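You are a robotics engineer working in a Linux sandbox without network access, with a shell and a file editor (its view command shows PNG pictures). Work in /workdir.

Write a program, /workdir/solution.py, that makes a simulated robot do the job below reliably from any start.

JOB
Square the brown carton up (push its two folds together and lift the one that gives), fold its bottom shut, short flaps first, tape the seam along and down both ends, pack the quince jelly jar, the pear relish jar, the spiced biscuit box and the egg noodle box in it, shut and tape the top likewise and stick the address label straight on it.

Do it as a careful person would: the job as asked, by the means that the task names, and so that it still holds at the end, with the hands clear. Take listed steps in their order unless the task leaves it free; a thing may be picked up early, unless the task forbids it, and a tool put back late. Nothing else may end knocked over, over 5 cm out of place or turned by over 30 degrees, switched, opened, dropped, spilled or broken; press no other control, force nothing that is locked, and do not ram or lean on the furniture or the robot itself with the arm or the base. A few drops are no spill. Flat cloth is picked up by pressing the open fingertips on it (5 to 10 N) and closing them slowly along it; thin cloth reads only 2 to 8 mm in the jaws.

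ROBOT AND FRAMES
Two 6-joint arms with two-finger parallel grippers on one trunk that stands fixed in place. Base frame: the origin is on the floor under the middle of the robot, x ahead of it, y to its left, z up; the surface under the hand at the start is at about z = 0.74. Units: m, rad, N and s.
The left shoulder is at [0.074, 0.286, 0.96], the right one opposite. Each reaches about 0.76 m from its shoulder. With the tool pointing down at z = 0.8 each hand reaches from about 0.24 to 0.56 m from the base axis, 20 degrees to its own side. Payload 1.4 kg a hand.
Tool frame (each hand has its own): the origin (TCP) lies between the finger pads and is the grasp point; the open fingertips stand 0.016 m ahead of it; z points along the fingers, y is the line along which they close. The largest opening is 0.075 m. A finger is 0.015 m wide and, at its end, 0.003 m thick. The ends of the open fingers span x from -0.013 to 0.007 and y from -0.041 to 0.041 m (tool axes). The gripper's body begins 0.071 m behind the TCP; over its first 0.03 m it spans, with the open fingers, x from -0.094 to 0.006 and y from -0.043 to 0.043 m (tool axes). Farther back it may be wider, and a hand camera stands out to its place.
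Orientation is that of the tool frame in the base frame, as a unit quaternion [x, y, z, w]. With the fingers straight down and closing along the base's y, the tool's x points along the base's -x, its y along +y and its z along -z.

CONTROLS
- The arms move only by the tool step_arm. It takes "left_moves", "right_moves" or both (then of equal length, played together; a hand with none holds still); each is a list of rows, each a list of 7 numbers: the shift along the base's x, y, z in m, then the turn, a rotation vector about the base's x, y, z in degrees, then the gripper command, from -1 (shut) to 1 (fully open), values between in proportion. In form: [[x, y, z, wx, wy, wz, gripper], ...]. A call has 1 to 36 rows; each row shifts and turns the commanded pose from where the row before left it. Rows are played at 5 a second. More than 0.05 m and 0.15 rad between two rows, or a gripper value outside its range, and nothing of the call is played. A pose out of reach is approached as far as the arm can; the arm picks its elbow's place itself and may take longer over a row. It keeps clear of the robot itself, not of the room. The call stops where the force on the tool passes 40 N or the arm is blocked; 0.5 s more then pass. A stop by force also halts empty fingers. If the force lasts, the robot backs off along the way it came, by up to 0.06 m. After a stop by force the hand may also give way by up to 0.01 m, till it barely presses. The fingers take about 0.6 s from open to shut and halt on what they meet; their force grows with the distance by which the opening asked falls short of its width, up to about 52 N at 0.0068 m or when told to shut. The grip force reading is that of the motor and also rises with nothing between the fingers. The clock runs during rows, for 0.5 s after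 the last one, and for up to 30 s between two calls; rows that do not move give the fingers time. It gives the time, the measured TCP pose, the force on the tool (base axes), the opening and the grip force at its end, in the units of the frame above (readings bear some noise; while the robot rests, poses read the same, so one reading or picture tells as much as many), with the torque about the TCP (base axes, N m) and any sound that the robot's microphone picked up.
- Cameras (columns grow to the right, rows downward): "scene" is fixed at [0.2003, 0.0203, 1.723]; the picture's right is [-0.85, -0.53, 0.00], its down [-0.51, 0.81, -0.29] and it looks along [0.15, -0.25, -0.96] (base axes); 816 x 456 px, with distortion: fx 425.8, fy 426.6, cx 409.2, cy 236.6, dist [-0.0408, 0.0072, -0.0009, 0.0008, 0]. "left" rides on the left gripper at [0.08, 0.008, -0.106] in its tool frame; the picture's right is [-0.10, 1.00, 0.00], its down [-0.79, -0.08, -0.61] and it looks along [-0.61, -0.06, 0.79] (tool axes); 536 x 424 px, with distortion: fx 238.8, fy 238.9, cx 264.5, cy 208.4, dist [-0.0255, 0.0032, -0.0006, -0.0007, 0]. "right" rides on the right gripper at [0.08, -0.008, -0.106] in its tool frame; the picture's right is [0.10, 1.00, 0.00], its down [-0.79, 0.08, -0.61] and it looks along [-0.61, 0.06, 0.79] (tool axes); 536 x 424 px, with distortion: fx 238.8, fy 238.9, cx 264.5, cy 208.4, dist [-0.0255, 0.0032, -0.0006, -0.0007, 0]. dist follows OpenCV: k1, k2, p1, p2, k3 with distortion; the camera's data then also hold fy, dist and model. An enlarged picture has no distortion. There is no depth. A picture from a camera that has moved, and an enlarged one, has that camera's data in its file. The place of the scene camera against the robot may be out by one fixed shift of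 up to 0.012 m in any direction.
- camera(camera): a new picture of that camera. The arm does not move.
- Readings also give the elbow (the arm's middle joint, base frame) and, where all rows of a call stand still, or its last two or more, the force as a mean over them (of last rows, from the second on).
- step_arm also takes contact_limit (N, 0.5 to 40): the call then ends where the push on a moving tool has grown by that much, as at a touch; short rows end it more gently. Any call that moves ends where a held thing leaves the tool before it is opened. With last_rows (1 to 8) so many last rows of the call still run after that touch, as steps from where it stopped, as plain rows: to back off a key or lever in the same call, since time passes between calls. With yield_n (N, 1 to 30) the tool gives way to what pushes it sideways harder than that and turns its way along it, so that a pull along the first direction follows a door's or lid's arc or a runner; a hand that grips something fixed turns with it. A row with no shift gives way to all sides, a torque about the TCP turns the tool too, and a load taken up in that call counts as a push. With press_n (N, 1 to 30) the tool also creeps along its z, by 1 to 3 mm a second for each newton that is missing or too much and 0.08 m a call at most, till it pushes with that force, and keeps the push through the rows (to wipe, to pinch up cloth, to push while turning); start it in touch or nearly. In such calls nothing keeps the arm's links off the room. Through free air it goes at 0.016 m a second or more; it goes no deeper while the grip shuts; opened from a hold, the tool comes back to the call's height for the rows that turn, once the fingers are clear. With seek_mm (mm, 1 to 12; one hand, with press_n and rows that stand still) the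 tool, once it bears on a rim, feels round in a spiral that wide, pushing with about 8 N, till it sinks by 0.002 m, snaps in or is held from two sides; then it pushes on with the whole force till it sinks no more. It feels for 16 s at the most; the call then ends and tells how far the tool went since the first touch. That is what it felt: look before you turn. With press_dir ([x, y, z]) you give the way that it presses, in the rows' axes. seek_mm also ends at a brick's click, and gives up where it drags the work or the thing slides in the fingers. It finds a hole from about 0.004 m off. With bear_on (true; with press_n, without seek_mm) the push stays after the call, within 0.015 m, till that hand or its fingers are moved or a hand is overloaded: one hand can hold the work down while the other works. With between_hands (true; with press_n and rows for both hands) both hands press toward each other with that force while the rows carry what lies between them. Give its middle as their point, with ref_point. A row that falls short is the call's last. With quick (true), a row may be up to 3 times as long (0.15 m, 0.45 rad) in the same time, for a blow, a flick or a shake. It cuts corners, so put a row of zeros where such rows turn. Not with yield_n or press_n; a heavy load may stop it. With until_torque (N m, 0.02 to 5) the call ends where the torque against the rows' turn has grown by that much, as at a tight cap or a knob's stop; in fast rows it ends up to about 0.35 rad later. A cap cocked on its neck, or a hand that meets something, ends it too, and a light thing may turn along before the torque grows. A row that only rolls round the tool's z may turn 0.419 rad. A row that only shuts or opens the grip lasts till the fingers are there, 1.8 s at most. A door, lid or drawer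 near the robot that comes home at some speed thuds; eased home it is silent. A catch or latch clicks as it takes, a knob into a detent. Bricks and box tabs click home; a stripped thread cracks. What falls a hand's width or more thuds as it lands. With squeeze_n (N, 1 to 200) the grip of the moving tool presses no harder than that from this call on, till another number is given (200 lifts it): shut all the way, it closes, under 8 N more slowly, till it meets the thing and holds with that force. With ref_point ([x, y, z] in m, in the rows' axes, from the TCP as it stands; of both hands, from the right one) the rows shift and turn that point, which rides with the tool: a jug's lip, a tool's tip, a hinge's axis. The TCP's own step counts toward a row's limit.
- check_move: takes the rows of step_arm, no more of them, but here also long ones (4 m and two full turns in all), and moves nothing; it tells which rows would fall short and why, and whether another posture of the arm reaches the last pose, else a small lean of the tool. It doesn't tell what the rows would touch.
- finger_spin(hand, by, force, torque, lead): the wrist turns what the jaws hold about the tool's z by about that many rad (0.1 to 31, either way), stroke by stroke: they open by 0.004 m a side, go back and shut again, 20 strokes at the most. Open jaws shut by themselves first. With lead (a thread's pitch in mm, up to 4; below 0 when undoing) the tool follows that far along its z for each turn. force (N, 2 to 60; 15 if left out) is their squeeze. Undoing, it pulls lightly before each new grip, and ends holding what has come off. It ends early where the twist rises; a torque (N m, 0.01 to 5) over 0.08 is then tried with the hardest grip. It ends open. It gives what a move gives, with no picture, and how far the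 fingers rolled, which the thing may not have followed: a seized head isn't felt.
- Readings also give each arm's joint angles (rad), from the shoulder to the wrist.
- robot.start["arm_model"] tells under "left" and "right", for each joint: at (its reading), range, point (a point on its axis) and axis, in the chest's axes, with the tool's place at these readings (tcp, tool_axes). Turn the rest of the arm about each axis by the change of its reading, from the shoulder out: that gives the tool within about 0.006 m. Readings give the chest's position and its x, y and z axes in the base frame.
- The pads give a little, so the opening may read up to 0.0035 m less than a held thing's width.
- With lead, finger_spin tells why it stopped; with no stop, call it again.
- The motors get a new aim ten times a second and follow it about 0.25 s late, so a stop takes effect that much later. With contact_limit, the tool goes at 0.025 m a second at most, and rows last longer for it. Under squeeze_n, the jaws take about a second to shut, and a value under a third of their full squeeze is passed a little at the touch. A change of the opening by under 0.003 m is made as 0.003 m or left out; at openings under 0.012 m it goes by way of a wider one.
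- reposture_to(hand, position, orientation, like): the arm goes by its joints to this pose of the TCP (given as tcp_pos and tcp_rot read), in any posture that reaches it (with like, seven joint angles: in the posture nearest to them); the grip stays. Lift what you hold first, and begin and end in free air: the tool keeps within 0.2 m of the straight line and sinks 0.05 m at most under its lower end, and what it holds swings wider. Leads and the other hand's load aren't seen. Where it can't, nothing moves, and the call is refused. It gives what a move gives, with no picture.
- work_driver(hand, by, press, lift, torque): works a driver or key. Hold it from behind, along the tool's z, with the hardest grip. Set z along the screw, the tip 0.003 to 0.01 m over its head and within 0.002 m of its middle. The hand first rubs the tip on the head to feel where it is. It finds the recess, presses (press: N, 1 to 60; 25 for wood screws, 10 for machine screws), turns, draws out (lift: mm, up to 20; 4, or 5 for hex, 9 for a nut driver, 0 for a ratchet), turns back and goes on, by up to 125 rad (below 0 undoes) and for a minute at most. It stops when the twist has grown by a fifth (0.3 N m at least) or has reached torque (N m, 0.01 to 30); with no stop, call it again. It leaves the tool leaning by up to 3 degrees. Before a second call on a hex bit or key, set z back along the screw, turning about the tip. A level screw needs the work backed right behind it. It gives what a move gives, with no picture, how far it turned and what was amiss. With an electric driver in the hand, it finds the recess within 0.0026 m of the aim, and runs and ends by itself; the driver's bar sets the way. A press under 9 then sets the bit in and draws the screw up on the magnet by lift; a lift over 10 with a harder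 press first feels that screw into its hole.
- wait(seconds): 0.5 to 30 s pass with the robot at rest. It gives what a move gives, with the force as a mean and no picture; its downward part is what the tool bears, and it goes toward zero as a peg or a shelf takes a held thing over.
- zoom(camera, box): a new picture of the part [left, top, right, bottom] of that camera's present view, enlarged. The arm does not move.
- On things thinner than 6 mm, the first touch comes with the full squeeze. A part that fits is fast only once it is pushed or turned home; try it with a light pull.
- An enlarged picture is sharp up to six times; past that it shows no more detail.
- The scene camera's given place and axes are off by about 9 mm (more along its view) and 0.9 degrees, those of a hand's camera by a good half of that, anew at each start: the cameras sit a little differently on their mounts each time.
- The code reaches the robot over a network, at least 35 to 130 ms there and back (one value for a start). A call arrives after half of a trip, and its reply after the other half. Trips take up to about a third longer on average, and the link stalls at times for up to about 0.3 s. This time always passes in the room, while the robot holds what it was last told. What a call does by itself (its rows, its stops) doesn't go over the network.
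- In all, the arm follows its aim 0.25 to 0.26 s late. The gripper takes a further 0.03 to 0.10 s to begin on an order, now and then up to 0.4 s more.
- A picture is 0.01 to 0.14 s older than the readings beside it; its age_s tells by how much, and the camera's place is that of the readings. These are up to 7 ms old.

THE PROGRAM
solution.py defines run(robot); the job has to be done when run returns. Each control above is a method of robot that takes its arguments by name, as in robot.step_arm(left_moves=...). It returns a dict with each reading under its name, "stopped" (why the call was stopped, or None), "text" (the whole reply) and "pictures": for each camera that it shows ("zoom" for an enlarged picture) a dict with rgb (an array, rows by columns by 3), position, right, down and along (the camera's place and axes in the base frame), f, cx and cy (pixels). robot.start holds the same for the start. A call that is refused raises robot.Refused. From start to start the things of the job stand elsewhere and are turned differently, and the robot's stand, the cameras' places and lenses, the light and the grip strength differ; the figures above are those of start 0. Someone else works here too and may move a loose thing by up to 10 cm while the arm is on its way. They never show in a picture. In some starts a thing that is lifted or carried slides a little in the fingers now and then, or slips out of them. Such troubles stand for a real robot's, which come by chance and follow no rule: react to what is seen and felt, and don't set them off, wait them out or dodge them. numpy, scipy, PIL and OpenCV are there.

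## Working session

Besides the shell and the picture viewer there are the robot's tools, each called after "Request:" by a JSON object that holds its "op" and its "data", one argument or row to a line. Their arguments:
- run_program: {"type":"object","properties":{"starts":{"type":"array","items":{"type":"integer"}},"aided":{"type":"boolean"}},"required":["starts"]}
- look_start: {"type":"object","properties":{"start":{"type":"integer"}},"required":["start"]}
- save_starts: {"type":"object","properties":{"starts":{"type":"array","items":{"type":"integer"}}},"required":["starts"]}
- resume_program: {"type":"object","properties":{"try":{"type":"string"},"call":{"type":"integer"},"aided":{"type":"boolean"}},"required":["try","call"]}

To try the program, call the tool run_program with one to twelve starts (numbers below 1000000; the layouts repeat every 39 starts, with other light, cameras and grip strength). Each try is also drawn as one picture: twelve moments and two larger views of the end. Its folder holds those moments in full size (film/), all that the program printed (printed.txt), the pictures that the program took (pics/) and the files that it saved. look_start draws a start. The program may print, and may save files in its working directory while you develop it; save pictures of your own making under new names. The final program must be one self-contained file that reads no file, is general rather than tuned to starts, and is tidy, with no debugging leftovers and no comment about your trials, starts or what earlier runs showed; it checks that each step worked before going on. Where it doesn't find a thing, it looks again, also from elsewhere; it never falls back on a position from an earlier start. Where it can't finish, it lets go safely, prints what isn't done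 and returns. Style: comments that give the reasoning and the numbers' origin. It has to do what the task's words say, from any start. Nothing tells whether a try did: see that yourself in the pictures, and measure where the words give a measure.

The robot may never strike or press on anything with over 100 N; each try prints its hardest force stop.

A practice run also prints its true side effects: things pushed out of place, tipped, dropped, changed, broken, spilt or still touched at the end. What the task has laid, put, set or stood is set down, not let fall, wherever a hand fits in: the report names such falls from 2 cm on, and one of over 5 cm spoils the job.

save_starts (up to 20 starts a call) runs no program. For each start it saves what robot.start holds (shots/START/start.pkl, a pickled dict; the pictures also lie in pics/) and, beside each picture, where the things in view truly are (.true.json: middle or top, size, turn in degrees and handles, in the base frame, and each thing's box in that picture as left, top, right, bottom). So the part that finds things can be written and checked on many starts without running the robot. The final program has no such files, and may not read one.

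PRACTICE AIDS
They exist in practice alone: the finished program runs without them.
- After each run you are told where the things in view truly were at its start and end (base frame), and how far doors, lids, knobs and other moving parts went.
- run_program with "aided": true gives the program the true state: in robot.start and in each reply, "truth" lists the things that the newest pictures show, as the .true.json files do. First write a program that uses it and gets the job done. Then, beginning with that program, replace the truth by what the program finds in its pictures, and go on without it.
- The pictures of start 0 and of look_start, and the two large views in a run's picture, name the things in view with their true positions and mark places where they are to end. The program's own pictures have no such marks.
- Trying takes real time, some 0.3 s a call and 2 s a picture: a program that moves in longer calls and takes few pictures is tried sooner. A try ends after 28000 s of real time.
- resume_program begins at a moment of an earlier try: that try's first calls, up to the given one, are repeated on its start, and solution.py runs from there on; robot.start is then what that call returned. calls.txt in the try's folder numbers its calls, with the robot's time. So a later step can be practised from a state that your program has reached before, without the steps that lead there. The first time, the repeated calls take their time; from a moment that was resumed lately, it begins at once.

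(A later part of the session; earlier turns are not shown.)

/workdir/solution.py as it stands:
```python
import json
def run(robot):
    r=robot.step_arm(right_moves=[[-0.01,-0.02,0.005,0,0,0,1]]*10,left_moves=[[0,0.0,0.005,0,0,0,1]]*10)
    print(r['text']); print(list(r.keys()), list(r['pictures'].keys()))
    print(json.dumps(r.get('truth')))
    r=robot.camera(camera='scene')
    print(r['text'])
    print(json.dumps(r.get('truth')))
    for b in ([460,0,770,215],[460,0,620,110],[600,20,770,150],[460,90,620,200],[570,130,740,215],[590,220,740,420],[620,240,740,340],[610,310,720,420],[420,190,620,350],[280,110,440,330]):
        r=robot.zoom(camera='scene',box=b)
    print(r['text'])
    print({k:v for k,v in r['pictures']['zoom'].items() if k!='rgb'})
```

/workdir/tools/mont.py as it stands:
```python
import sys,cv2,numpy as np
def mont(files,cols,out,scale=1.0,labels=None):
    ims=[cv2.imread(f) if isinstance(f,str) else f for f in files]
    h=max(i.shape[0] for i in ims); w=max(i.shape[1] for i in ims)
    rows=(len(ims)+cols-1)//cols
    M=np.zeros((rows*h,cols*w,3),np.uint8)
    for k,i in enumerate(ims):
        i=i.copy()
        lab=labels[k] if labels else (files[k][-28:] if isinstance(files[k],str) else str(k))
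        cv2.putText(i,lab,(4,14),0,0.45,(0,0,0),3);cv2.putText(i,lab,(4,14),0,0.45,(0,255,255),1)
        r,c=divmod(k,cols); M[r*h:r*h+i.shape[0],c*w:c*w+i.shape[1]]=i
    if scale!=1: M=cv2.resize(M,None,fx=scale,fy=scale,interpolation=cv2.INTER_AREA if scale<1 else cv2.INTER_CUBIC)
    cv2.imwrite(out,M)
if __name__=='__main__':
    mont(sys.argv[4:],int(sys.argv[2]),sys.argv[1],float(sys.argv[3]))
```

Request:
{"op": "run_program", "data": {
  "starts": [3],
  "aided": true
}}

```text
start 3: the program ran to its end; ended at 4 s after 12 calls; force stops 0; side effects: none; picture: runs/003_start3/film.png
truly, at the start (base frame, m): quince jelly jar middle [0.306, 0.101, 0.782], turned -90.0 degrees; brown carton inside top [0.377, -0.218, 0.811], turned -82.0 degrees; pear relish jar middle [0.306, 0.005, 0.782], turned -90.0 degrees; spiced biscuit box middle [0.391, 0.105, 0.776], turned -90.0 degrees; egg noodle box middle [0.391, -0.005, 0.781], turned -90.0 degrees; address label middle [0.511, 0.052, 0.823], turned -90.0 degrees; brown carton left bottom flap middle [0.337, -0.196, 0.748], turned to 0.0 degrees (shut 90.0, open 0.0); brown carton front bottom flap middle [0.337, -0.224, 0.742], turned to 0.0 degrees (shut 90.0, open 0.0); brown carton left wall middle [0.418, -0.185, 0.748], turned to 2.0 degrees (shut 90.0, open 0.0); brown carton back bottom flap middle [0.355, -0.357, 0.75], turned to 0.0 degrees (shut 90.0, open 0.0); brown carton back wall middle [0.44, -0.346, 0.75], turned to 178.0 degrees (shut 90.0, open 0.0); brown carton left top flap middle [0.498, -0.174, 0.748], turned to 0.0 degrees (shut 90.0, open 0.0); brown carton front top flap middle [0.506, -0.201, 0.742], turned to 0.0 degrees (shut 90.0, open 0.0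); brown carton back top flap middle [0.524, -0.335, 0.75], turned to 0.0 degrees (shut 90.0, open 0.0); parts board middle [0.436, 0.053, 0.744], turned -90.0 degrees; label feeder middle [0.537, 0.052, 0.785], turned -90.0 degrees
truly, at the end (base frame, m): brown carton middle [0.422, -0.212, 0.742], turned -82.0 degrees; quince jelly jar middle [0.306, 0.101, 0.782], turned -90.0 degrees; brown carton inside top [0.377, -0.218, 0.811], turned -82.0 degrees; pear relish jar middle [0.306, 0.005, 0.782], turned -90.0 degrees; spiced biscuit box middle [0.391, 0.105, 0.776], turned -90.0 degrees; egg noodle box middle [0.391, -0.005, 0.781], turned -90.0 degrees; address label middle [0.511, 0.052, 0.823], turned -90.0 degrees; brown carton back bottom flap middle [0.355, -0.357, 0.75], turned to 0.0 degrees (shut 90.0, open 0.0); brown carton back wall middle [0.44, -0.346, 0.75], turned to 178.0 degrees (shut 90.0, open 0.0); brown carton front bottom flap middle [0.337, -0.224, 0.742], turned to 0.0 degrees (shut 90.0, open 0.0); blue tape gun middle [0.432, -0.552, 0.777], turned -7.0 degrees; brown carton left bottom flap middle [0.337, -0.196, 0.748], turned to 0.0 degrees (shut 90.0, open 0.0); parts board middle [0.433, -0.553, 0.744], turned -97.0 degrees; brown carton left wall middle [0.418, -0.185, 0.748], turned to 2.0 degrees (shut 90.0, open 0.0); brown carton back top flap middle [0.524, -0.335, 0.75], turned to 0.0 degrees (shut 90.0, open 0.0); brown carton front top flap middle [0.506, -0.201, 0.742], turned to 0.0 degrees (shut 90.0, open 0.0)
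truly, parts that move: brown carton left bottom flap turns from 90 (shut) to 0 (open) degrees: 0 at the start, 0 to 0 on the way, 0 at the end; brown carton front bottom flap turns from 90 (shut) to 0 (open) degrees: 0 at the start, 0 to 0 on the way, 0 at the end; brown carton left wall turns from 90 (shut) to 0 (open) degrees: 2 at the start, 2 to 2 on the way, 2 at the end; brown carton back bottom flap turns from 90 (shut) to 0 (open) degrees: 0 at the start, 0 to 0 on the way, 0 at the end; brown carton back wall turns from 90 (shut) to 0 (open) degrees: 178 at the start, 178 to 178 on the way, 178 at the end; brown carton left top flap turns from 90 (shut) to 0 (open) degrees: 0 at the start, 0 to 0 on the way, 0 at the end; brown carton front top flap turns from 90 (shut) to 0 (open) degrees: 0 at the start, 0 to 0 on the way, 0 at the end; brown carton back top flap turns from 90 (shut) to 0 (open) degrees: 0 at the start, 0 to 0 on the way, 0 at the end
name": "address label", "centre": [0.511, 0.052, 0.823], "size": [0.076, 0.114, 0.0], "yaw": -90.0, "tilt": 0, "foot_top_z": [0.822, 0.824]}, {"name": "brown carton back bottom flap", "centre": [0.355, -0.357, 0.75], "handles": [[0.334, -0.391, 0.75]], "moves": "turns", "axis": [0.13, -0.99, 0.0], "pivot": [0.389, -0.353, 0.75], "now": 0.0, "shut_open": [90.0, 0.0]}, {"name": "brown carton back wall", "centre": [0.44, -0.346, 0.75], "moves": "turns", "axis": [-0.99, -0.13, 0.0], "pivot": [0.452, -0.44, 0.748], "now": 178.0, "shut_open": [90.0, 0.0]}, {"name": "brown carton front bottom flap", "centre": [0.337, -0.224, 0.742], "handles": [[0.307, -0.197, 0.742]], "moves": "turns", "axis": [-0.13, 0.99, 0.0], "pivot": [0.371, -0.219, 0.742], "now": 0.0, "shut_open": [90.0, 0.0]}, {"name": "blue tape gun", "centre":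 [0.432, -0.552, 0.777], "size": [0.307, 0.125, 0.058], "yaw": -7.0, "tilt": 0, "foot_top_z": [0.748, 0.806], "handles": [[0.337, -0.558, 0.777]]}, {"name": "brown carton left bottom flap", "centre": [0.337, -0.196, 0.748], "handles": [[0.315, -0.221, 0.749]], "moves": "turns", "axis": [0.13, -0.99, 0.03], "pivot": [0.372, -0.191, 0.748], "now": 0.0, "shut_open": [90.0, 0.0]}, {"name": "parts board", "centre": [0.433, -0.553, 0.744], "size": [0.15, 0.33, 0.008], "yaw": -97.0, "tilt": 0, "foot_top_z": [0.74, 0.748]}, {"name": "brown carton left wall", "centre": [0.418, -0.185, 0.748], "moves": "turns", "axis": [-0.99, -0.13, 0.0], "pivot": [0.427, -0.252, 0.749], "now": 2.0, "shut_open": [90.0, 0.0]}, {"name": "brown carton back top flap", "centre": [0.524, -0.335, 0.75], "handles": [[0.55, -0.331, 0.75]], "moves": "turns", "axis": [-0.13, 0.99, 0.0], "pivot": [0.49, -0.339, 0.75], "now": 0.0, "shut_open": [90.0, 0.0]}, {"name": "brown carton front top flap", "centre": [0.506, -0.201, 0.742], "handles": [[0.532, -0.198, 0.742]], "moves": "turns", "axis": [0.13, -0.99, 0.0], "pivot": [0.472, -0.206, 0.742], "now": 0.0, "shut_open": [90.0, 0.0]}, {"name": "brown carton left top flap", "centre": [0.498, -0.174, 0.748], "handles": [[0.524, -0.171, 0.748]], "moves": "turns", "axis": [-0.13, 0.99, -0.03], "pivot": [0.464, -0.179, 0.748], "now": 0.0, "shut_open": [90.0, 0.0]}]
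2.05 times; it has an f, cx and cy of its own
{'position': array([ 0.1614, -0.132 ,  1.8464]), 'right': array([ 0.3159, -0.9488,  0.    ]), 'down': array([-0.9171, -0.3054, -0.2561]), 'along': array([ 0.243 ,  0.0809, -0.9666]), 'f': 1235.2, 'cx': 509.4, 'cy': 260.3, 'age_s': 0.064}
```

```bash
cd /workdir; ls -R runs/003_start3; cat runs/003_start3/calls.txt; head -c 2500 runs/003_start3/printed.txt; P=runs/003_start3/pics; python3 tools/mont.py view/a.jpg 2 1 $(ls $P/*zoom.png | head -6); python3 tools/mont.py view/b.jpg 2 1 $(ls $P/*zoom.png | tail -5)
```

```text
runs/003_start3:
calls.txt
film
film.png
pics
printed.txt
solution.py

runs/003_start3/film:
00_0s.png
01_0s.png
02_0s.png
03_3s.png
04_3s.png
05_3s.png
06_3s.png
07_3s.png
08_3s.png
09_4s.png
10_4s.png
11_4s.png

runs/003_start3/pics:
000_left.json
000_left.png
000_right.json
000_right.png
000_scene.json
000_scene.png
002_scene.json
002_scene.png
003_zoom.json
003_zoom.png
004_zoom.json
004_zoom.png
005_zoom.json
005_zoom.png
006_zoom.json
006_zoom.png
007_zoom.json
007_zoom.png
008_zoom.json
008_zoom.png
009_zoom.json
009_zoom.png
010_zoom.json
010_zoom.png
011_zoom.json
011_zoom.png
012_zoom.json
012_zoom.png
1 2.6 s step_arm
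2 2.7 s camera
3 2.8 s zoom
4 3.0 s zoom
5 3.1 s zoom
6 3.2 s zoom
7 3.3 s zoom
8 3.5 s zoom
9 3.6 s zoom
10 3.7 s zoom
11 3.8 s zoom
12 4.0 s zoom
time_s: 2.6
left_tcp_pos: [0.29, 0.4162, 1.012]
left_tcp_rot: [-0.002, 1.0, 0.004, -0.003]
left_force: [-1.9, -1.5, -1.4]
left_moment: [0.02, -0.03, 0.0]
left_gripper_width: 0.0749
left_grasp_force: 0.2
left_joint angles: [-0.396, 0.103, 0.0, 1.59, 1.45, 1.581, -0.391]
left_elbow: [0.1038, 0.3181, 1.223]
right_tcp_pos: [0.2291, -0.4182, 1.0127]
right_tcp_rot: [0.0, 1.0, 0.002, -0.006]
right_force: [0.2, 2.0, -1.9]
right_moment: [-0.04, 0.0, -0.03]
right_gripper_width: 0.0749
right_grasp_force: 0.0
right_joint angles: [-0.504, -0.091, 0.0, 1.784, 1.461, 1.573, -0.504]
right_elbow: [0.0571, -0.2979, 1.2231]
left joints allow a turn about the tool's z of: [1.745, -2.618]
right joints allow a turn about the tool's z of: [2.793, -1.571]
chest position: [0.0, -0.0, 0.96]
chest axes: [[1.0, 0.0, 0.0], [0.0, 1.0, 0.0], [0.0, 0.0, 1.0]]
['stopped', 'text', 'time_s', 'left_tcp_pos', 'left_tcp_rot', 'left_force', 'left_moment', 'left_gripper_width', 'left_grasp_force', 'left_joint angles', 'left_elbow', 'right_tcp_pos', 'right_tcp_rot', 'right_force', 'right_moment', 'right_gripper_width', 'right_grasp_force', 'right_joint angles', 'right_elbow', "left joints allow a turn about the tool's z of", "right joints allow a turn about the tool's z of", 'chest position', 'chest axes', 'truth', 'pictures'] []
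[{"name": "quince jelly jar", "centre": [0.306, 0.101, 0.782], "size": [0.051, 0.051, 0.068], "yaw": -90.0, "tilt": 0, "foot_top_z": [0.748, 0.816]}, {"name": "brown carton inside", "top": [0.377, -0.218, 0.811], "size": [0.178, 0.123], "yaw": -82.0}, {"name": "pear relish jar", "centre": [0.306, 0.005, 0.782], "size": [0.051, 0.051, 0.068], "yaw": -90.0, "tilt": 0, "foot_top_z": [0.748, 0.816]}, {"name": "spiced biscuit box", "centre": [0.391, 0.105, 0.776], "size": [0.075, 0.048, 0.056], "yaw": -90.0, "tilt": 0, "foot_top_z": [0.748, 0.804]}, {"name": "egg noodle box", "centre": [0.391, -0.005, 0.781], "size": [0.06, 0.044, 0.066], "yaw": -90.0, "tilt": 0, "foot_top_z": [0.748, 0.814]}, {"name": "address label", "centre": [0.511, 0.052, 0.823], "size": [0.076, 0.114, 0.0], "yaw": -90.0, "tilt": 0, "foot_top_z": [0.822, 0.824]}, {"name": "brown carton back bottom flap", "centre": [0.355, -0.357, 0.75], "handles": [[0.334, -0.391, 0.75]], "moves": "turns", "axis": [0.13, -0.99, 0.0], "pivot": [0.389, -0.353, 0.75], "now": 0.0, "shut_open": [90.0, 0.0]}, {"name": "brown carton back wall", "centre": [0.44, -0.346, 0.75], "moves": "turns", "axis": [-0.99, -0.13, 0.0], "pivo
```

View /workdir/view/a.jpg

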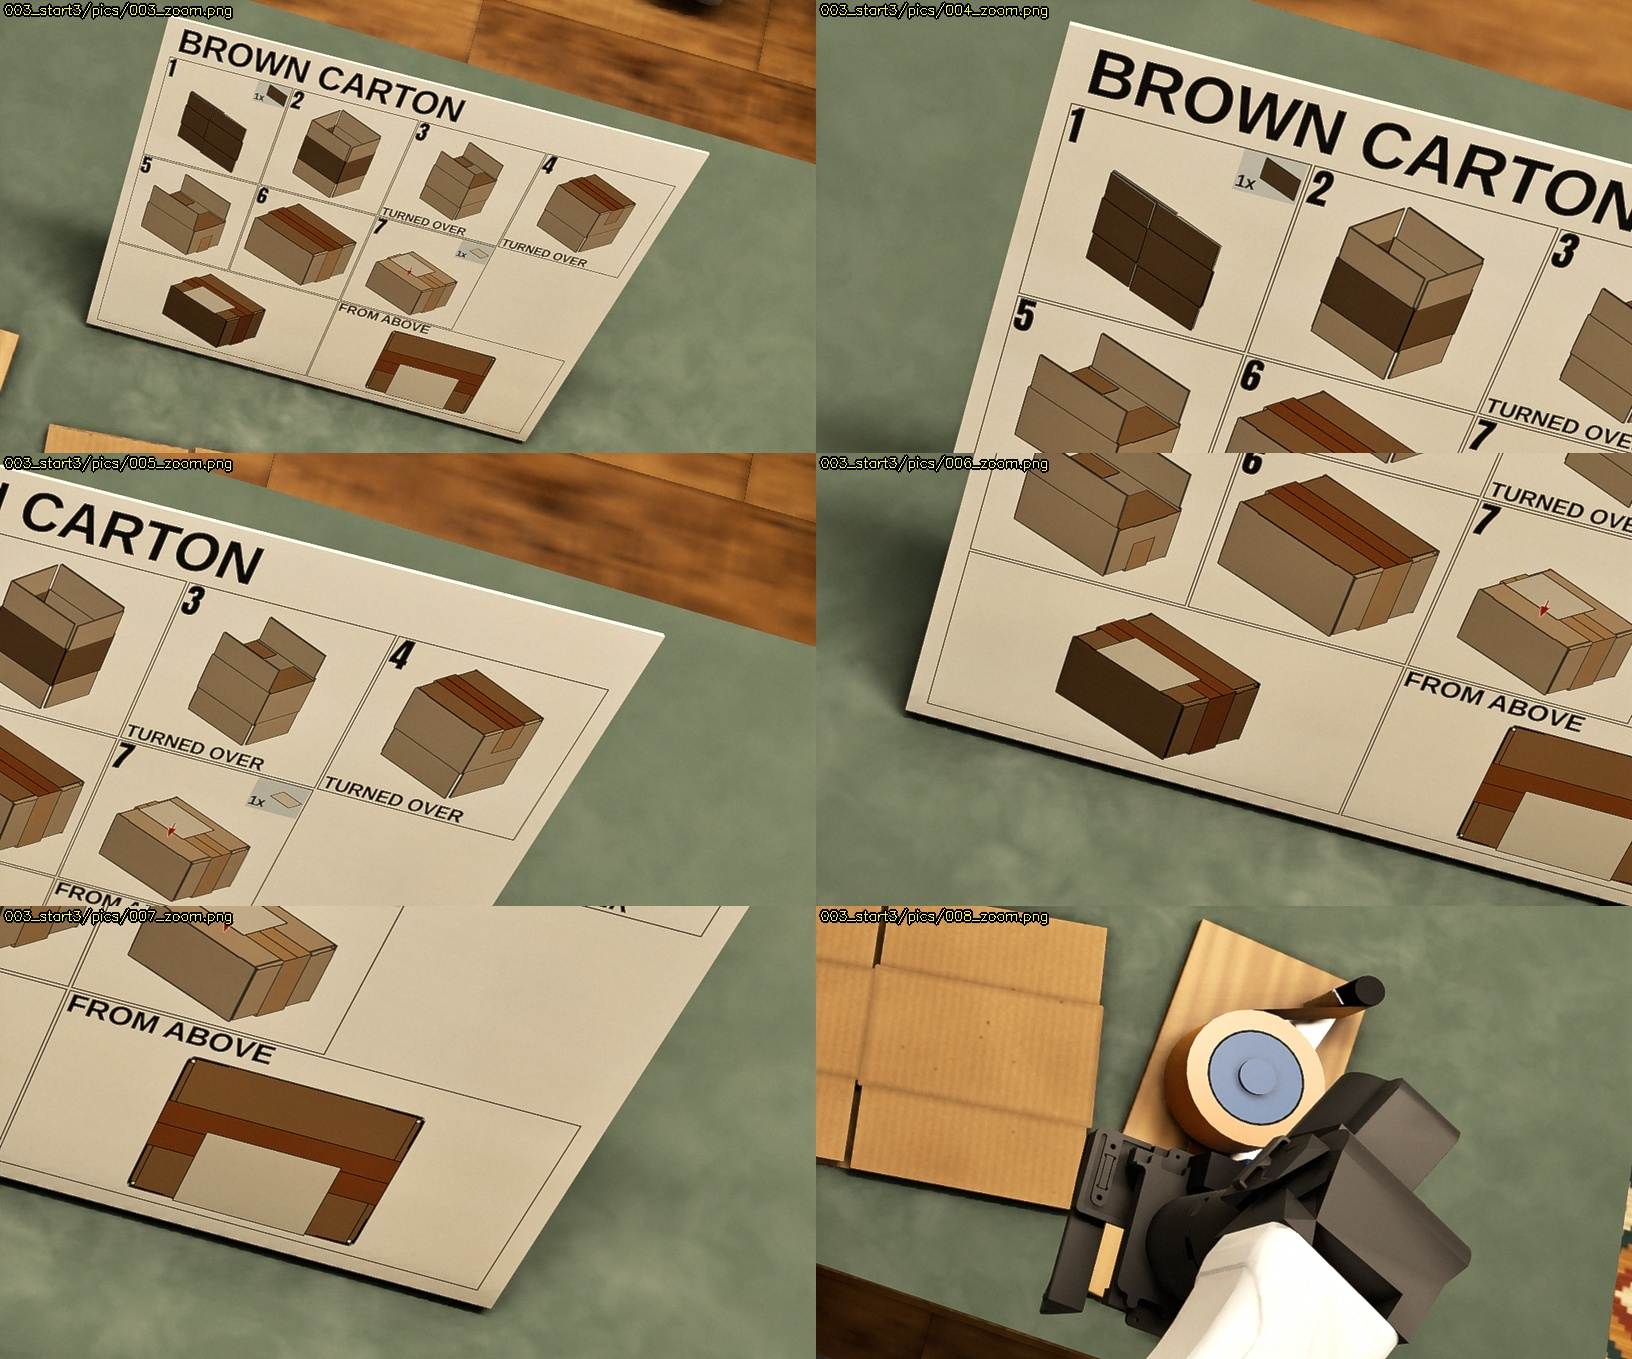

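View /workdir/runs/003_start3/film.png

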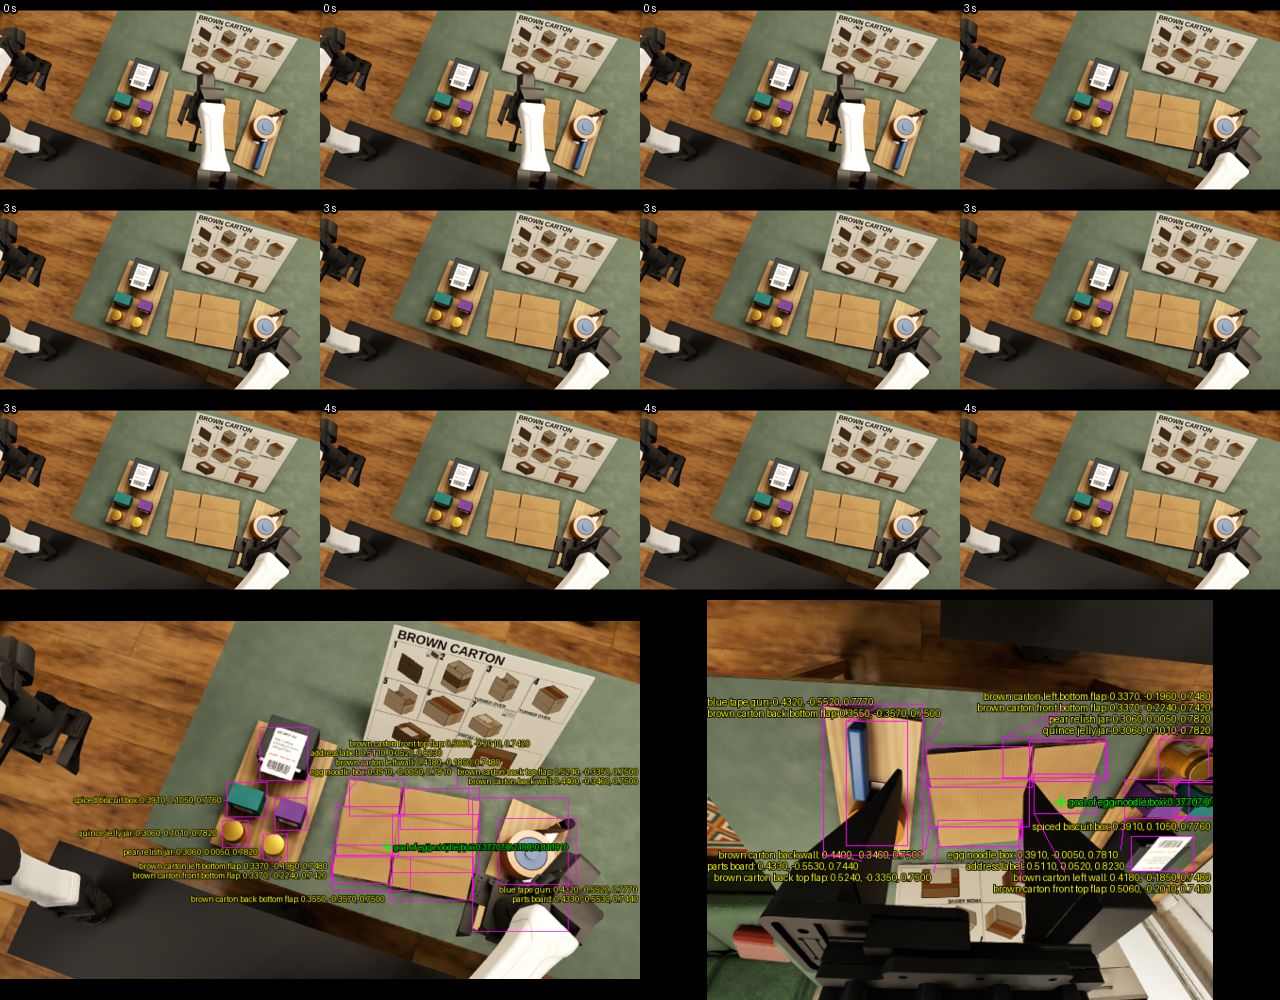

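```bash
cd /workdir; cat > tools/fk.py <<'E'
import pickle,numpy as np
from scipy.spatial.transform import Rotation as Ro
d=pickle.load(open('/workdir/shots/0/start.pkl','rb'))
for side in ('left','right'):
    m=d['arm_model'][side]
    P=np.array(m['point']);A=np.array(m['axis']);at=np.array(m['at'])
    tcp=np.array(m['tcp']);T=np.array(m['tool_axes']).T
    # to zero
    for i in range(7):
        if i==2: continue
        R=Ro.from_rotvec(A[i]/np.linalg.norm(A[i])*-at[i]).as_matrix()
        p=P[i].copy()
        P[i+1:]=(P[i+1:]-p)@R.T+p;A[i+1:]=A[i+1:]@R.T
        tcp=R@(tcp-p)+p;T=R@T
    print(side);print(np.round(P,4));print(np.round(A,3));print(np.round(tcp,4));print(np.round(T,3))
E
python3 tools/fk.py
python3 - <<'E'
import json,pickle
for s in range(39):
    d=pickle.load(open(f'/workdir/shots/{s}/start.pkl','rb'))
    p=d['pictures']['scene']
    print(s,p['position'],p['along'],p['f'],p['rgb'].shape,d['pictures']['left']['f'],d['pictures']['left']['rgb'].shape,d['left_tcp_pos'],d['right_tcp_pos'],d['chest position'])
E
```

```text
left
[[ 0.06    0.3    -0.0409]
 [ 0.08    0.2999  0.    ]
 [ 0.08    0.2999  0.    ]
 [ 0.08    0.2999  0.264 ]
 [ 0.02    0.3     0.5091]
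 [-0.0194  0.3     0.5831]
 [ 0.0201  0.2647  0.5832]]
[[ 0.  0. -1.]
 [ 0.  1.  0.]
 [ 0.  0.  0.]
 [ 0.  1.  0.]
 [ 0.  1. -0.]
 [-1.  0.  0.]
 [ 0.  1. -0.]]
[0.0641 0.1337 0.5832]
[[ 1.  0. -0.]
 [-0. -0. -1.]
 [-0.  1.  0.]]
right
[[ 0.06   -0.3    -0.0409]
 [ 0.0799 -0.3     0.    ]
 [ 0.0799 -0.3     0.    ]
 [ 0.08   -0.3     0.264 ]
 [ 0.0199 -0.2999  0.5091]
 [-0.0196 -0.2999  0.5831]
 [ 0.0199 -0.2647  0.5832]]
[[ 0.  0.  1.]
 [ 0.  1.  0.]
 [ 0.  0.  0.]
 [ 0.  1.  0.]
 [ 0.  1. -0.]
 [ 1. -0.  0.]
 [ 0.  1. -0.]]
[ 0.0639 -0.1336  0.5832]
[[ 1.  0.  0.]
 [-0. -0.  1.]
 [ 0. -1. -0.]]
0 [0.2003 0.0203 1.723 ] [ 0.1548 -0.2459 -0.9568] 425.8 (456, 816, 3) 238.8 (424, 536, 3) [0.2695, 0.0516, 0.966] [0.3106, -0.2433, 0.9974] [-0.0, 0.0001, 0.9601]
1 [ 0.2876 -0.2139  1.6885] [ 0.1364  0.2196 -0.966 ] 601.5 (456, 816, 3) 238.8 (424, 536, 3) [0.3381, 0.2044, 0.9666] [0.2655, -0.0646, 0.9669] [0.0001, 0.0, 0.9602]
2 [0.1959 0.1944 1.7975] [ 0.2388 -0.4033 -0.8834] 562.4 (456, 816, 3) 238.8 (424, 536, 3) [0.2965, 0.4042, 0.9637] [0.31, -0.2442, 1.0232] [0.0003, -0.0, 0.9599]
3 [ 0.1614 -0.132   1.8464] [ 0.243   0.0809 -0.9666] 601.5 (456, 816, 3) 238.8 (424, 536, 3) [0.2907, 0.4169, 0.963] [0.3299, -0.2164, 0.9658] [0.0, -0.0, 0.96]
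4 [0.0584 0.0647 1.668 ] [ 0.3795 -0.0516 -0.9238] 568.4 (456, 816, 3) 238.8 (424, 536, 3) [0.3323, 0.2127, 0.9657] [0.3179, -0.1034, 0.9659] [0.0001, 0.0001, 0.9601]
5 [ 0.2703 -0.6951  1.4467] [ 0.236   0.6593 -0.7138] 601.5 (456, 816, 3) 238.8 (424, 536, 3) [0.2569, 0.4659, 1.0205] [0.2983, -0.1497, 1.0161] [0.0001, -0.0002, 0.9602]
6 [ 0.0974 -0.5887  1.5135] [ 0.5204  0.4809 -0.7056] 576.6 (456, 816, 3) 238.8 (424, 536, 3) [0.2994, 0.1473, 1.0085] [0.2558, -0.0931, 1.0198] [-0.0, 0.0, 0.96]
7 [ 0.2043 -0.0096  1.7486] [ 0.2122 -0.0478 -0.9761] 493.0 (456, 816, 3) 238.8 (424, 536, 3) [0.3499, 0.1827, 0.9657] [0.3098, -0.1263, 0.9657] [0.0001, -0.0001, 0.9601]
8 [ 0.3209 -0.1502  1.7246] [ 0.1672  0.0219 -0.9857] 553.5 (456, 816, 3) 238.8 (424, 536, 3) [0.3202, 0.0991, 0.9663] [0.3162, -0.237, 0.9666] [-0.0001, 0.0, 0.96]
9 [ 0.2491 -0.2114  1.7116] [ 0.2084  0.1509 -0.9663] 601.5 (456, 816, 3) 238.8 (424, 536, 3) [0.3092, 0.1267, 0.9656] [0.3071, -0.1288, 0.9654] [0.0001, -0.0001, 0.96]
10 [ 0.3009 -0.1235  1.699 ] [ 0.154   0.158  -0.9754] 601.5 (456, 816, 3) 238.8 (424, 536, 3) [0.3266, 0.2224, 0.9651] [0.2659, -0.0614, 0.9654] [0.0002, -0.0001, 0.96]
11 [0.1205 0.0822 1.8088] [ 0.296  -0.1709 -0.9398] 518.9 (456, 816, 3) 238.8 (424, 536, 3) [0.3057, 0.378, 0.9623] [0.3017, -0.2877, 0.9654] [0.0, -0.0001, 0.96]
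12 [ 0.1862 -0.2322  1.6787] [ 0.2338  0.2732 -0.9331] 601.5 (456, 816, 3) 238.8 (424, 536, 3) [0.2965, 0.1527, 0.9667] [0.2598, -0.0792, 1.0207] [-0.0, 0.0002, 0.96]
13 [ 0.101  -0.3816  1.9854] [ 0.2889  0.2901 -0.9123] 601.5 (456, 816, 3) 238.8 (424, 536, 3) [0.3407, 0.198, 0.9657] [0.319, -0.0965, 0.9661] [0.0001, 0.0001, 0.9599]
14 [0.0887 0.7104 1.9163] [ 0.2412 -0.5102 -0.8255] 573.0 (456, 816, 3) 238.8 (424, 536, 3) [0.2626, 0.4623, 0.9642] [0.3134, -0.1118, 0.9654] [0.0001, 0.0002, 0.9598]
15 [ 0.0602 -0.1499  2.2025] [ 0.2785  0.0536 -0.9589] 601.5 (456, 816, 3) 238.8 (424, 536, 3) [0.3024, 0.3886, 0.9641] [0.2873, -0.2707, 0.9663] [0.0001, -0.0, 0.9601]
16 [0.3212 0.0218 1.8213] [ 0.1787 -0.0048 -0.9839] 595.8 (456, 816, 3) 238.8 (424, 536, 3) [0.2977, 0.3979, 0.9887] [0.3614, -0.291, 0.9657] [-0.0, 0.0001, 0.96]
17 [ 0.1741 -0.429   1.9809] [ 0.2579  0.3233 -0.9105] 601.5 (456, 816, 3) 238.8 (424, 536, 3) [0.3056, 0.1308, 0.9656] [0.2999, -0.1454, 0.9655] [-0.0001, -0.0001, 0.96]
18 [ 0.0519 -0.9167  1.6699] [ 0.26    0.7068 -0.6579] 601.5 (456, 816, 3) 238.8 (424, 536, 3) [0.3144, 0.1104, 0.9664] [0.3141, -0.1149, 0.9655] [-0.0001, 0.0, 0.9602]
19 [-0.0036  0.3319  2.1181] [ 0.3167 -0.2474 -0.9157] 569.0 (456, 816, 3) 238.8 (424, 536, 3) [0.2618, 0.4634, 0.9632] [0.3061, -0.1299, 1.0053] [0.0001, 0.0001, 0.9601]
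20 [0.0528 0.2354 1.9995] [ 0.3338 -0.2882 -0.8975] 601.5 (456, 816, 3) 238.8 (424, 536, 3) [0.3107, 0.1204, 0.9661] [0.2983, -0.1457, 1.0292] [0.0001, -0.0001, 0.96]
21 [ 0.0968 -0.2737  2.0579] [ 0.2289  0.1746 -0.9577] 601.5 (456, 816, 3) 238.8 (424, 536, 3) [0.3081, 0.125, 0.9659] [0.2522, -0.1019, 1.0164] [0.0002, 0.0, 0.96]
22 [ 0.2575 -0.212   1.7027] [ 0.1866  0.0736 -0.9797] 556.9 (456, 816, 3) 238.8 (424, 536, 3) [0.2644, 0.0726, 1.0127] [0.3202, -0.23, 0.9654] [0.0, -0.0003, 0.9599]
23 [-0.0074  0.227   2.1048] [ 0.2558 -0.3434 -0.9037] 601.5 (456, 816, 3) 238.8 (424, 536, 3) [0.3129, 0.3632, 0.963] [0.3258, -0.3092, 0.9652] [-0.0001, -0.0002, 0.9598]
24 [0.1339 0.4563 1.6647] [ 0.2041 -0.5165 -0.8316] 415.7 (456, 816, 3) 238.8 (424, 536, 3) [0.3039, 0.3911, 0.9643] [0.3147, -0.3138, 0.9654] [0.0002, 0.0001, 0.9601]
25 [ 0.2519 -0.6198  1.5303] [ 0.2602  0.6246 -0.7363] 505.4 (456, 816, 3) 238.8 (424, 536, 3) [0.2951, 0.1607, 1.0033] [0.2983, -0.1493, 0.9666] [-0.0, 0.0002, 0.9599]
26 [0.0267 0.1171 2.133 ] [ 0.2806 -0.2026 -0.9382] 601.5 (456, 816, 3) 238.8 (424, 536, 3) [0.2911, 0.4133, 0.9638] [0.2806, -0.18, 1.0038] [-0.0, 0.0, 0.9599]
27 [2.2190e-01 1.6000e-03 1.8242e+00] [ 0.2269  0.014  -0.9738] 601.5 (456, 816, 3) 238.8 (424, 536, 3) [0.2872, 0.4234, 0.964] [0.3066, -0.2473, 0.9889] [0.0, -0.0, 0.9601]
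28 [0.1835 0.0416 1.8287] [ 0.2622 -0.0027 -0.965 ] 601.5 (456, 816, 3) 238.8 (424, 536, 3) [0.2756, 0.4448, 0.9644] [0.3623, -0.2301, 0.9655] [-0.0001, 0.0, 0.96]
29 [ 0.3005 -0.3391  1.6875] [ 0.1579  0.3015 -0.9403] 516.6 (456, 816, 3) 238.8 (424, 536, 3) [0.2564, 0.0915, 1.025] [0.2741, -0.1904, 1.0238] [-0.0001, -0.0001, 0.96]
30 [0.0958 0.4981 1.5999] [ 0.2564 -0.537  -0.8037] 432.8 (456, 816, 3) 238.8 (424, 536, 3) [0.2845, 0.4275, 0.9622] [0.3343, -0.2075, 0.9654] [0.0, 0.0001, 0.9599]
31 [ 0.2622 -0.2108  1.6784] [ 0.1742  0.2808 -0.9438] 601.5 (456, 816, 3) 238.8 (424, 536, 3) [0.3419, 0.1987, 0.9653] [0.269, -0.0374, 0.9661] [-0.0001, -0.0, 0.96]
32 [0.0863 0.2591 1.7829] [ 0.273  -0.3463 -0.8975] 524.2 (456, 816, 3) 238.8 (424, 536, 3) [0.2606, 0.465, 0.9641] [0.3105, -0.1206, 0.9995] [-0.0002, 0.0001, 0.9602]
33 [-0.0458  0.2181  2.1069] [ 0.3233 -0.2912 -0.9004] 601.5 (456, 816, 3) 238.8 (424, 536, 3) [0.2924, 0.4155, 0.9629] [0.3407, -0.1979, 0.9661] [0.0, 0.0001, 0.96]
34 [ 0.1555 -0.3822  2.0589] [ 0.2352  0.2438 -0.9409] 601.5 (456, 816, 3) 238.8 (424, 536, 3) [0.343, 0.1956, 0.9653] [0.2673, -0.0607, 0.966] [0.0001, -0.0001, 0.96]
35 [ 0.1721 -0.2081  1.6848] [ 0.2326  0.2754 -0.9328] 601.5 (456, 816, 3) 238.8 (424, 536, 3) [0.2994, 0.1492, 0.9668] [0.268, -0.052, 0.9662] [0.0, -0.0001, 0.96]
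36 [ 0.184  -0.754   1.4083] [ 0.295   0.673  -0.6783] 601.5 (456, 816, 3) 238.8 (424, 536, 3) [0.2832, 0.4343, 1.0112] [0.3016, -0.1434, 0.9657] [0.0, -0.0, 0.9599]
37 [ 0.0524 -0.0802  1.698 ] [ 0.3539  0.1051 -0.9294] 595.5 (456, 816, 3) 238.8 (424, 536, 3) [0.3359, 0.2092, 0.9665] [0.316, -0.1066, 0.9671] [-0.0001, 0.0, 0.9599]
38 [0.1786 0.034  1.8151] [ 0.2505 -0.024  -0.9678] 525.8 (456, 816, 3) 238.8 (424, 536, 3) [0.3008, 0.397, 0.9629] [0.3022, -0.254, 0.9665] [0.0, 0.0, 0.96]
```

View /workdir/view/b.jpg

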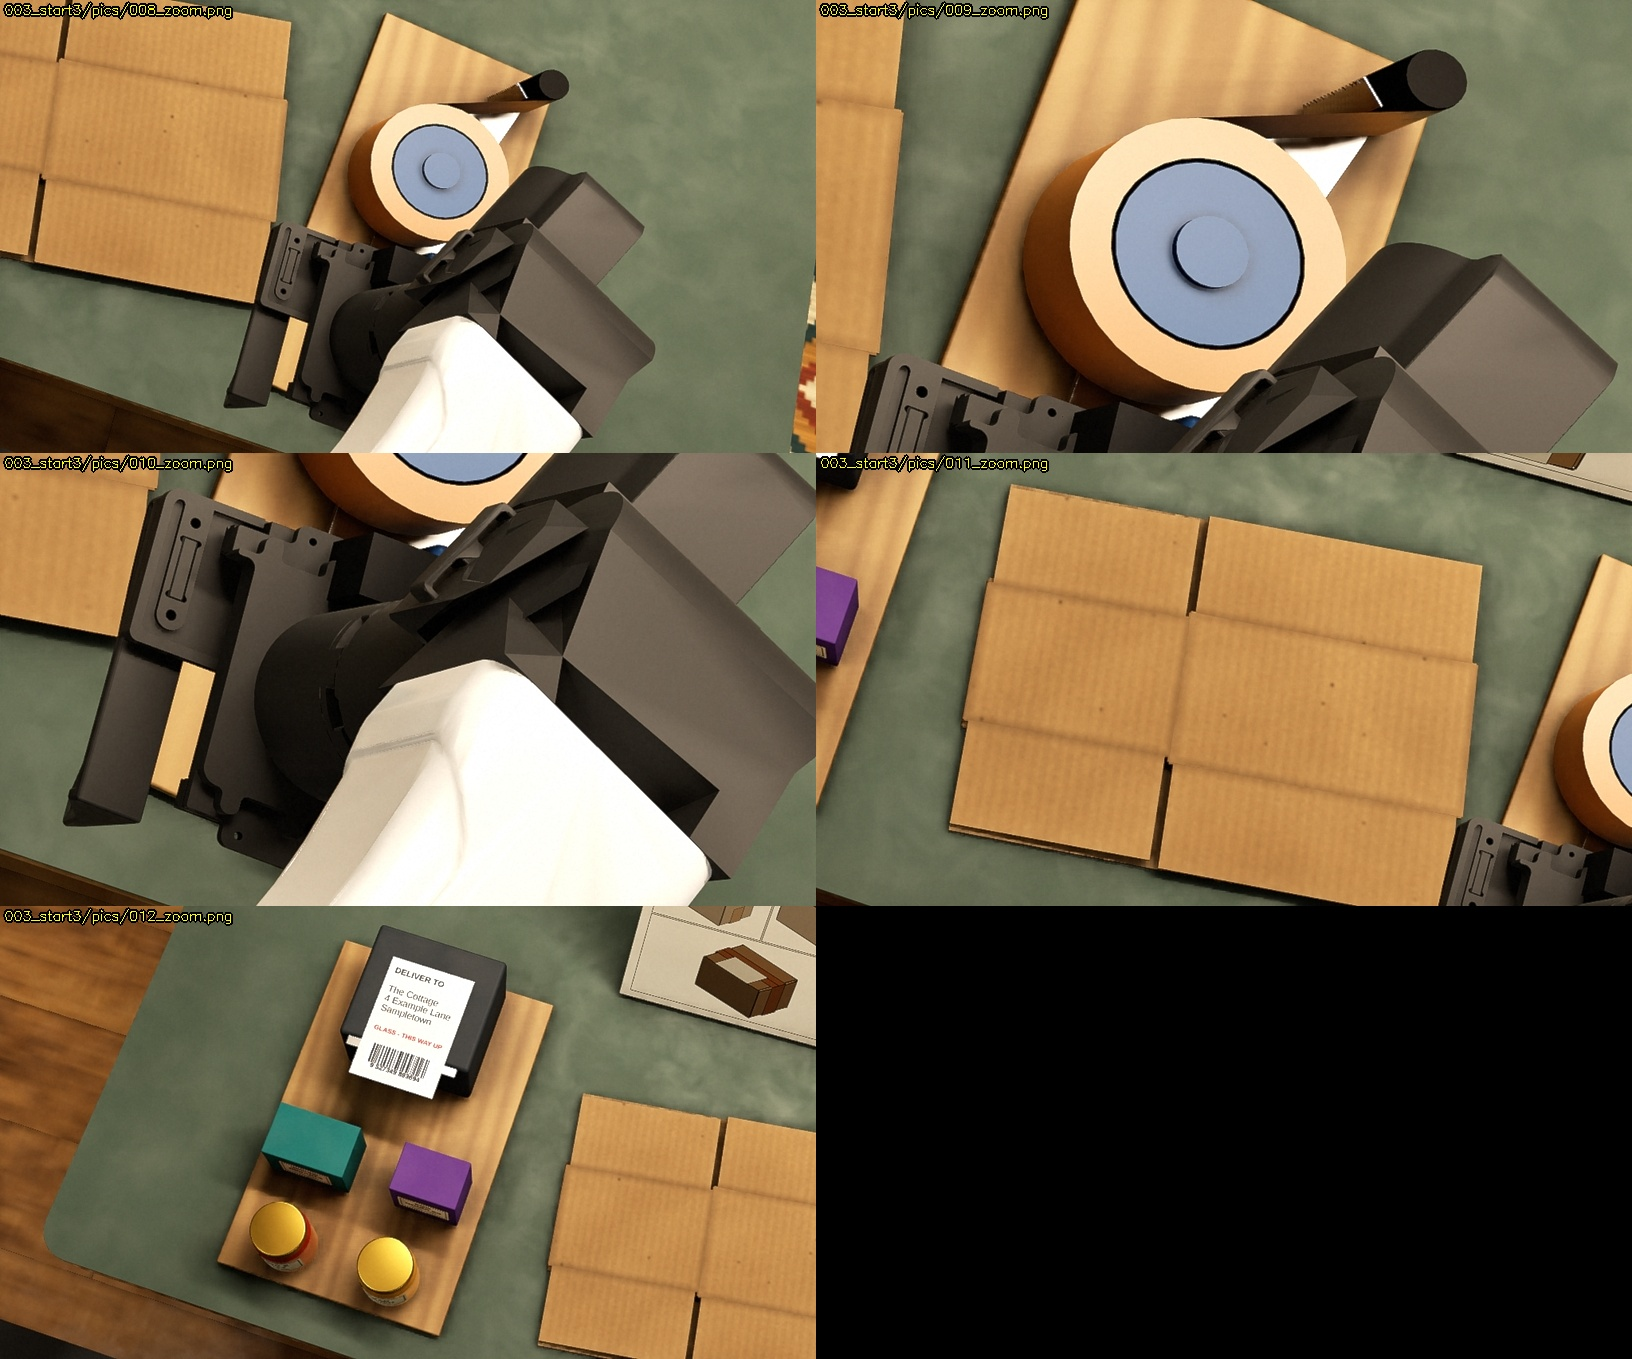

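```bash
cd /workdir; mkdir -p src exp; cat > src/dev0.py <<'E'
import json, math, time
import numpy as np, cv2
from scipy.spatial.transform import Rotation as Ro
np.set_printoptions(precision=4,suppress=True,linewidth=160)
def V(*a): return np.array(a,float)
def unit(v): v=np.asarray(v,float); return v/np.linalg.norm(v)
def rot(axis,deg): return Ro.from_rotvec(unit(axis)*math.radians(deg)).as_matrix()
X,Y,Z=np.eye(3)
DOWN=np.diag([-1.,1,-1])
def frame(z,x=None,y=None):
    z=unit(z)
    if x is not None:
        x=unit(np.asarray(x,float)-z*np.dot(x,z)); y=np.cross(z,x)
    else:
        y=unit(np.asarray(y,float)-z*np.dot(y,z)); x=np.cross(y,z)
    return np.column_stack([x,y,z])
LIM=np.array([[-2.583,3.019],[-1.536,2.059],[0.035,3.054],[-1.536,1.536],[0.035,3.107],[-2.059,2.059]])
def ik(side,p,R):
    """joint angles (6) or None"""
    s=1 if side=='right' else -1
    w=p-R@V(0.044,0,0.1664)-V(0.06,-0.3*s,0.96)
    az=math.atan2(w[1],w[0]); r=math.hypot(w[0],w[1])-0.02; h=w[2]
    Q=rot(Z,-math.degrees(az))@R
    z=Q[:,2]
    q5=math.acos(np.clip(s*z[1],-1,1))
    phi=math.atan2(z[0],z[2])
    r-=0.074*math.sin(phi);h-=0.074*math.cos(phi)
    a=0.264;b=math.hypot(0.06,0.245);off=math.atan2(0.06,0.245)
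    c=(r*r+h*h-a*a-b*b)/(2*a*b)
    if abs(c)>1: return None
    e=math.acos(c)
    q2=math.atan2(r,h)-math.atan2(b*math.sin(e),a+b*math.cos(e))
    q3=e+off
    q4=(phi-q2-q3+math.pi)%(2*math.pi)-math.pi
    x0=V(math.cos(phi),0,-math.sin(phi))
    q6=s*math.atan2(np.dot(np.cross(x0,Q[:,0]),z),np.dot(x0,Q[:,0]))
    return np.array([s*az,q2,q3,q4,q5,q6])
def margin(side,p,R):
    q=ik(side,p,R)
    if q is None: return -9
    return min((q-LIM[:,0]).min(),(LIM[:,1]-q).min())
class Bot:
    def __init__(s,robot):
        s.r=robot; s.last=robot.start; s.cmd={}; s.grip={}
        for h in('left','right'):
            s.cmd[h]=s.pose(h); s.grip[h]=float(np.clip(s.last[h+'_gripper_width']/0.0375-1,-1,1))
            if s.last[h+'_grasp_force']>10: s.grip[h]=-1
    def pose(s,h): return np.array(s.last[h+'_tcp_pos']),Ro.from_quat(s.last[h+'_tcp_rot']).as_matrix()
    def force(s,h): return np.array(s.last[h+'_force'])
    def sync(s,h): s.cmd[h]=s.pose(h)
    def play(s,paths,**kw):
        """paths: hand -> list of (p,R,grip) absolute"""
        n=max(len(v) for v in paths.values())
        for i0 in range(0,n,36):
            args={}
            for h,v in paths.items():
                v=list(v)+[v[-1]]*(n-len(v))
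                p0,R0=s.cmd[h]; rows=[]
                for p,R,g in v[i0:i0+36]:
                    if g is None: g=s.grip[h]
                    rows.append([*map(float,p-p0),*map(float,np.degrees(Ro.from_matrix(R@R0.T).as_rotvec())),float(g)])
                    p0,R0=p,R; s.grip[h]=g
                args[h+'_moves']=rows; s.cmd[h]=(np.array(p0),np.array(R0))
            s.last=s.r.step_arm(**args,**kw)
            if s.last['stopped']:
                print('  STOP',s.last['stopped'])
                for h in paths: s.sync(h)
                return False
        return True
    def line(s,h,p=None,R=None,g=None,step=0.03,astep=0.12,n=None,start=None):
        p0,R0=start or s.cmd[h]
        p=p0 if p is None else np.asarray(p,float); R=R0 if R is None else R
        rv=Ro.from_matrix(R@R0.T).as_rotvec()
        n=max(n or 1,math.ceil(np.linalg.norm(p-p0)/step),math.ceil(np.linalg.norm(rv)/astep))
        return [(p0+(p-p0)*k/n,Ro.from_rotvec(rv*k/n).as_matrix()@R0,g) for k in range(1,n+1)]
    def go(s,h,p=None,R=None,g=None,step=0.03,astep=0.12,n=None,**kw):
        if p is not None and margin(h,np.asarray(p,float),s.cmd[h][1] if R is None else R)<0: print('  IK?',h,p,ik(h,np.asarray(p,float),s.cmd[h][1] if R is None else R))
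        return s.play({h:s.line(h,p,R,g,step,astep,n)},**kw)
    def go2(s,L,Rr,step=0.03,**kw):
        a=s.line('left',*L,step=step);b=s.line('right',*Rr,step=step);n=max(len(a),len(b))
        return s.play({'left':s.line('left',*L,step=step,n=n),'right':s.line('right',*Rr,step=step,n=n)},**kw)
    def rel(s,h,d,**kw): return s.go(h,s.cmd[h][0]+np.asarray(d,float),**kw)
    def show(s,h,tag=''):
        p,R=s.pose(h);pc,Rc=s.cmd[h]
        print(f"{tag} t={s.last['time_s']} {h[0]} p={p} err={np.round((p-pc)*1000,1)} rerr={np.round(np.degrees(Ro.from_matrix(R@Rc.T).as_rotvec()),1)} F={s.last[h+'_force']} M={s.last[h+'_moment']} w={s.last[h+'_gripper_width']} gf={s.last[h+'_grasp_force']}")
    def cam(s,c):
        r=s.r.camera(camera=c); s.truth=r.get('truth'); return r['pictures'][c]
    def zoom(s,c,box):
        r=s.r.zoom(camera=c,box=[int(b) for b in box]); s.truth=r.get('truth'); return r['pictures']['zoom']
    def zoom_at(s,p,half,c='scene',pic=None):
        pic=pic or s.scene
        u=project(pic,p); d=np.dot(np.asarray(p)-pic['position'],pic['along']); hh=half*pic['f']/d
        H,W=pic['rgb'].shape[:2]; hw=hh*W/H
        return s.zoom(c,[max(0,u[0]-hw),max(0,u[1]-hh),min(W,u[0]+hw),min(H,u[1]+hh)])
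def project(pic,P):
    d=np.asarray(P,float)-pic['position']
    z=d@pic['along'];x=d@pic['right']/z;y=d@pic['down']/z
    if 'dist' in pic:
        k1,k2,p1,p2,k3=pic['dist'];r2=x*x+y*y;k=1+k1*r2+k2*r2*r2+k3*r2**3
        x,y=x*k+2*p1*x*y+p2*(r2+2*x*x),y*k+p1*(r2+2*y*y)+2*p2*x*y
    return np.stack([pic['cx']+pic['f']*x,pic['cy']+pic.get('fy',pic['f'])*y],-1)
def things(t): return {x['name']:x for x in t or []}
E
cat > mk.sh <<'E'
#!/bin/bash
# mk.sh file... : concatenates into solution.py
cat "$@" > /workdir/solution.py; python3 -m py_compile /workdir/solution.py && echo built
E
chmod +x mk.sh
python3 - <<'E'
import sys; sys.path.insert(0,'/workdir/src')
from dev0 import *
import pickle
for s in (0,3):
  d=pickle.load(open(f'/workdir/shots/{s}/start.pkl','rb'))
  for h in('left','right'):
    print(ik(h,np.array(d[h+'_tcp_pos']),Ro.from_quat(d[h+'_tcp_rot']).as_matrix()),d[h+'_joint angles'])
E
cat > exp/e1.py <<'E'
def run(robot):
    b=Bot(robot); b.scene=robot.start['pictures']['scene']
    g=V(0.432,-0.552,0.777)
    for i in range(3):
        b.go('right',n=2); b.show('right','still')
    # gun from above
    b.go('right',V(0.40,-0.55,0.93),rot(Y,25)@DOWN if margin('right',V(0.40,-0.55,0.93),rot(Y,25)@DOWN)>0 else DOWN); b.show('right')
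    b.go('right',V(0.50,-0.55,0.88),DOWN); b.show('right')
    b.cam('right')
    b.go('right',V(0.56,-0.55,0.87),DOWN); b.show('right')
    b.cam('right')
    b.go('right',V(0.42,-0.55,0.87),DOWN); b.show('right')
    b.cam('right')
    b.go('right',V(0.33,-0.55,0.87),DOWN); b.show('right')
    b.cam('right')
    # from the left side
    b.go('right',V(0.45,-0.40,0.93),DOWN)
    b.go('right',V(0.50,-0.44,0.80),rot(Z,-90)@DOWN); b.show('right')
    b.cam('right')
    b.go('right',V(0.50,-0.44,0.79),rot(X,-35)@rot(Z,-90)@DOWN); b.show('right')
    b.cam('right')
    b.go('right',V(0.38,-0.46,0.79),rot(X,-35)@rot(Z,-90)@DOWN); b.show('right')
    b.cam('right')
    # gripper seen by the other hand
    b.go('right',V(0.40,-0.30,0.95),DOWN)
    b.go('right',V(0.38,-0.10,0.95),DOWN)
    b.go('left',V(0.40,0.12,1.0),rot(X,-55)@rot(Z,-90)@DOWN); b.show('left')
    b.cam('left')
    b.go('right',g=-1,n=5); b.show('right')
    b.cam('left'); b.cam('right')
    b.go('right',R=rot(Z,90)@DOWN,g=1); b.show('right')
    b.cam('left')
    b.go('right',g=-1,n=5); b.show('right')
    b.cam('left')
    b.zoom_at(b.pose('right')[0],0.12)
    b.zoom_at(g+V(0.06,0,0),0.1)
    b.zoom_at(g+V(-0.08,0,0),0.1)
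E
./mk.sh src/dev0.py exp/e1.py
```

```text
[0.7787 0.3121 1.5164 1.306  1.5778 0.7767] [0.778, 0.311, 0.0, 1.518, 1.304, 1.578, 0.777]
[0.1872 0.1007 1.6492 1.3847 1.566  0.1892] [0.187, 0.101, 0.0, 1.649, 1.384, 1.564, 0.188]
[-0.3979  0.1034  1.7844  1.2544  1.5797 -0.3939] [-0.396, 0.103, 0.0, 1.785, 1.253, 1.581, -0.393]
[0.2556 0.1976 1.6632 1.2763 1.5616 0.2556] [0.257, 0.197, 0.0, 1.665, 1.276, 1.562, 0.257]
built
```

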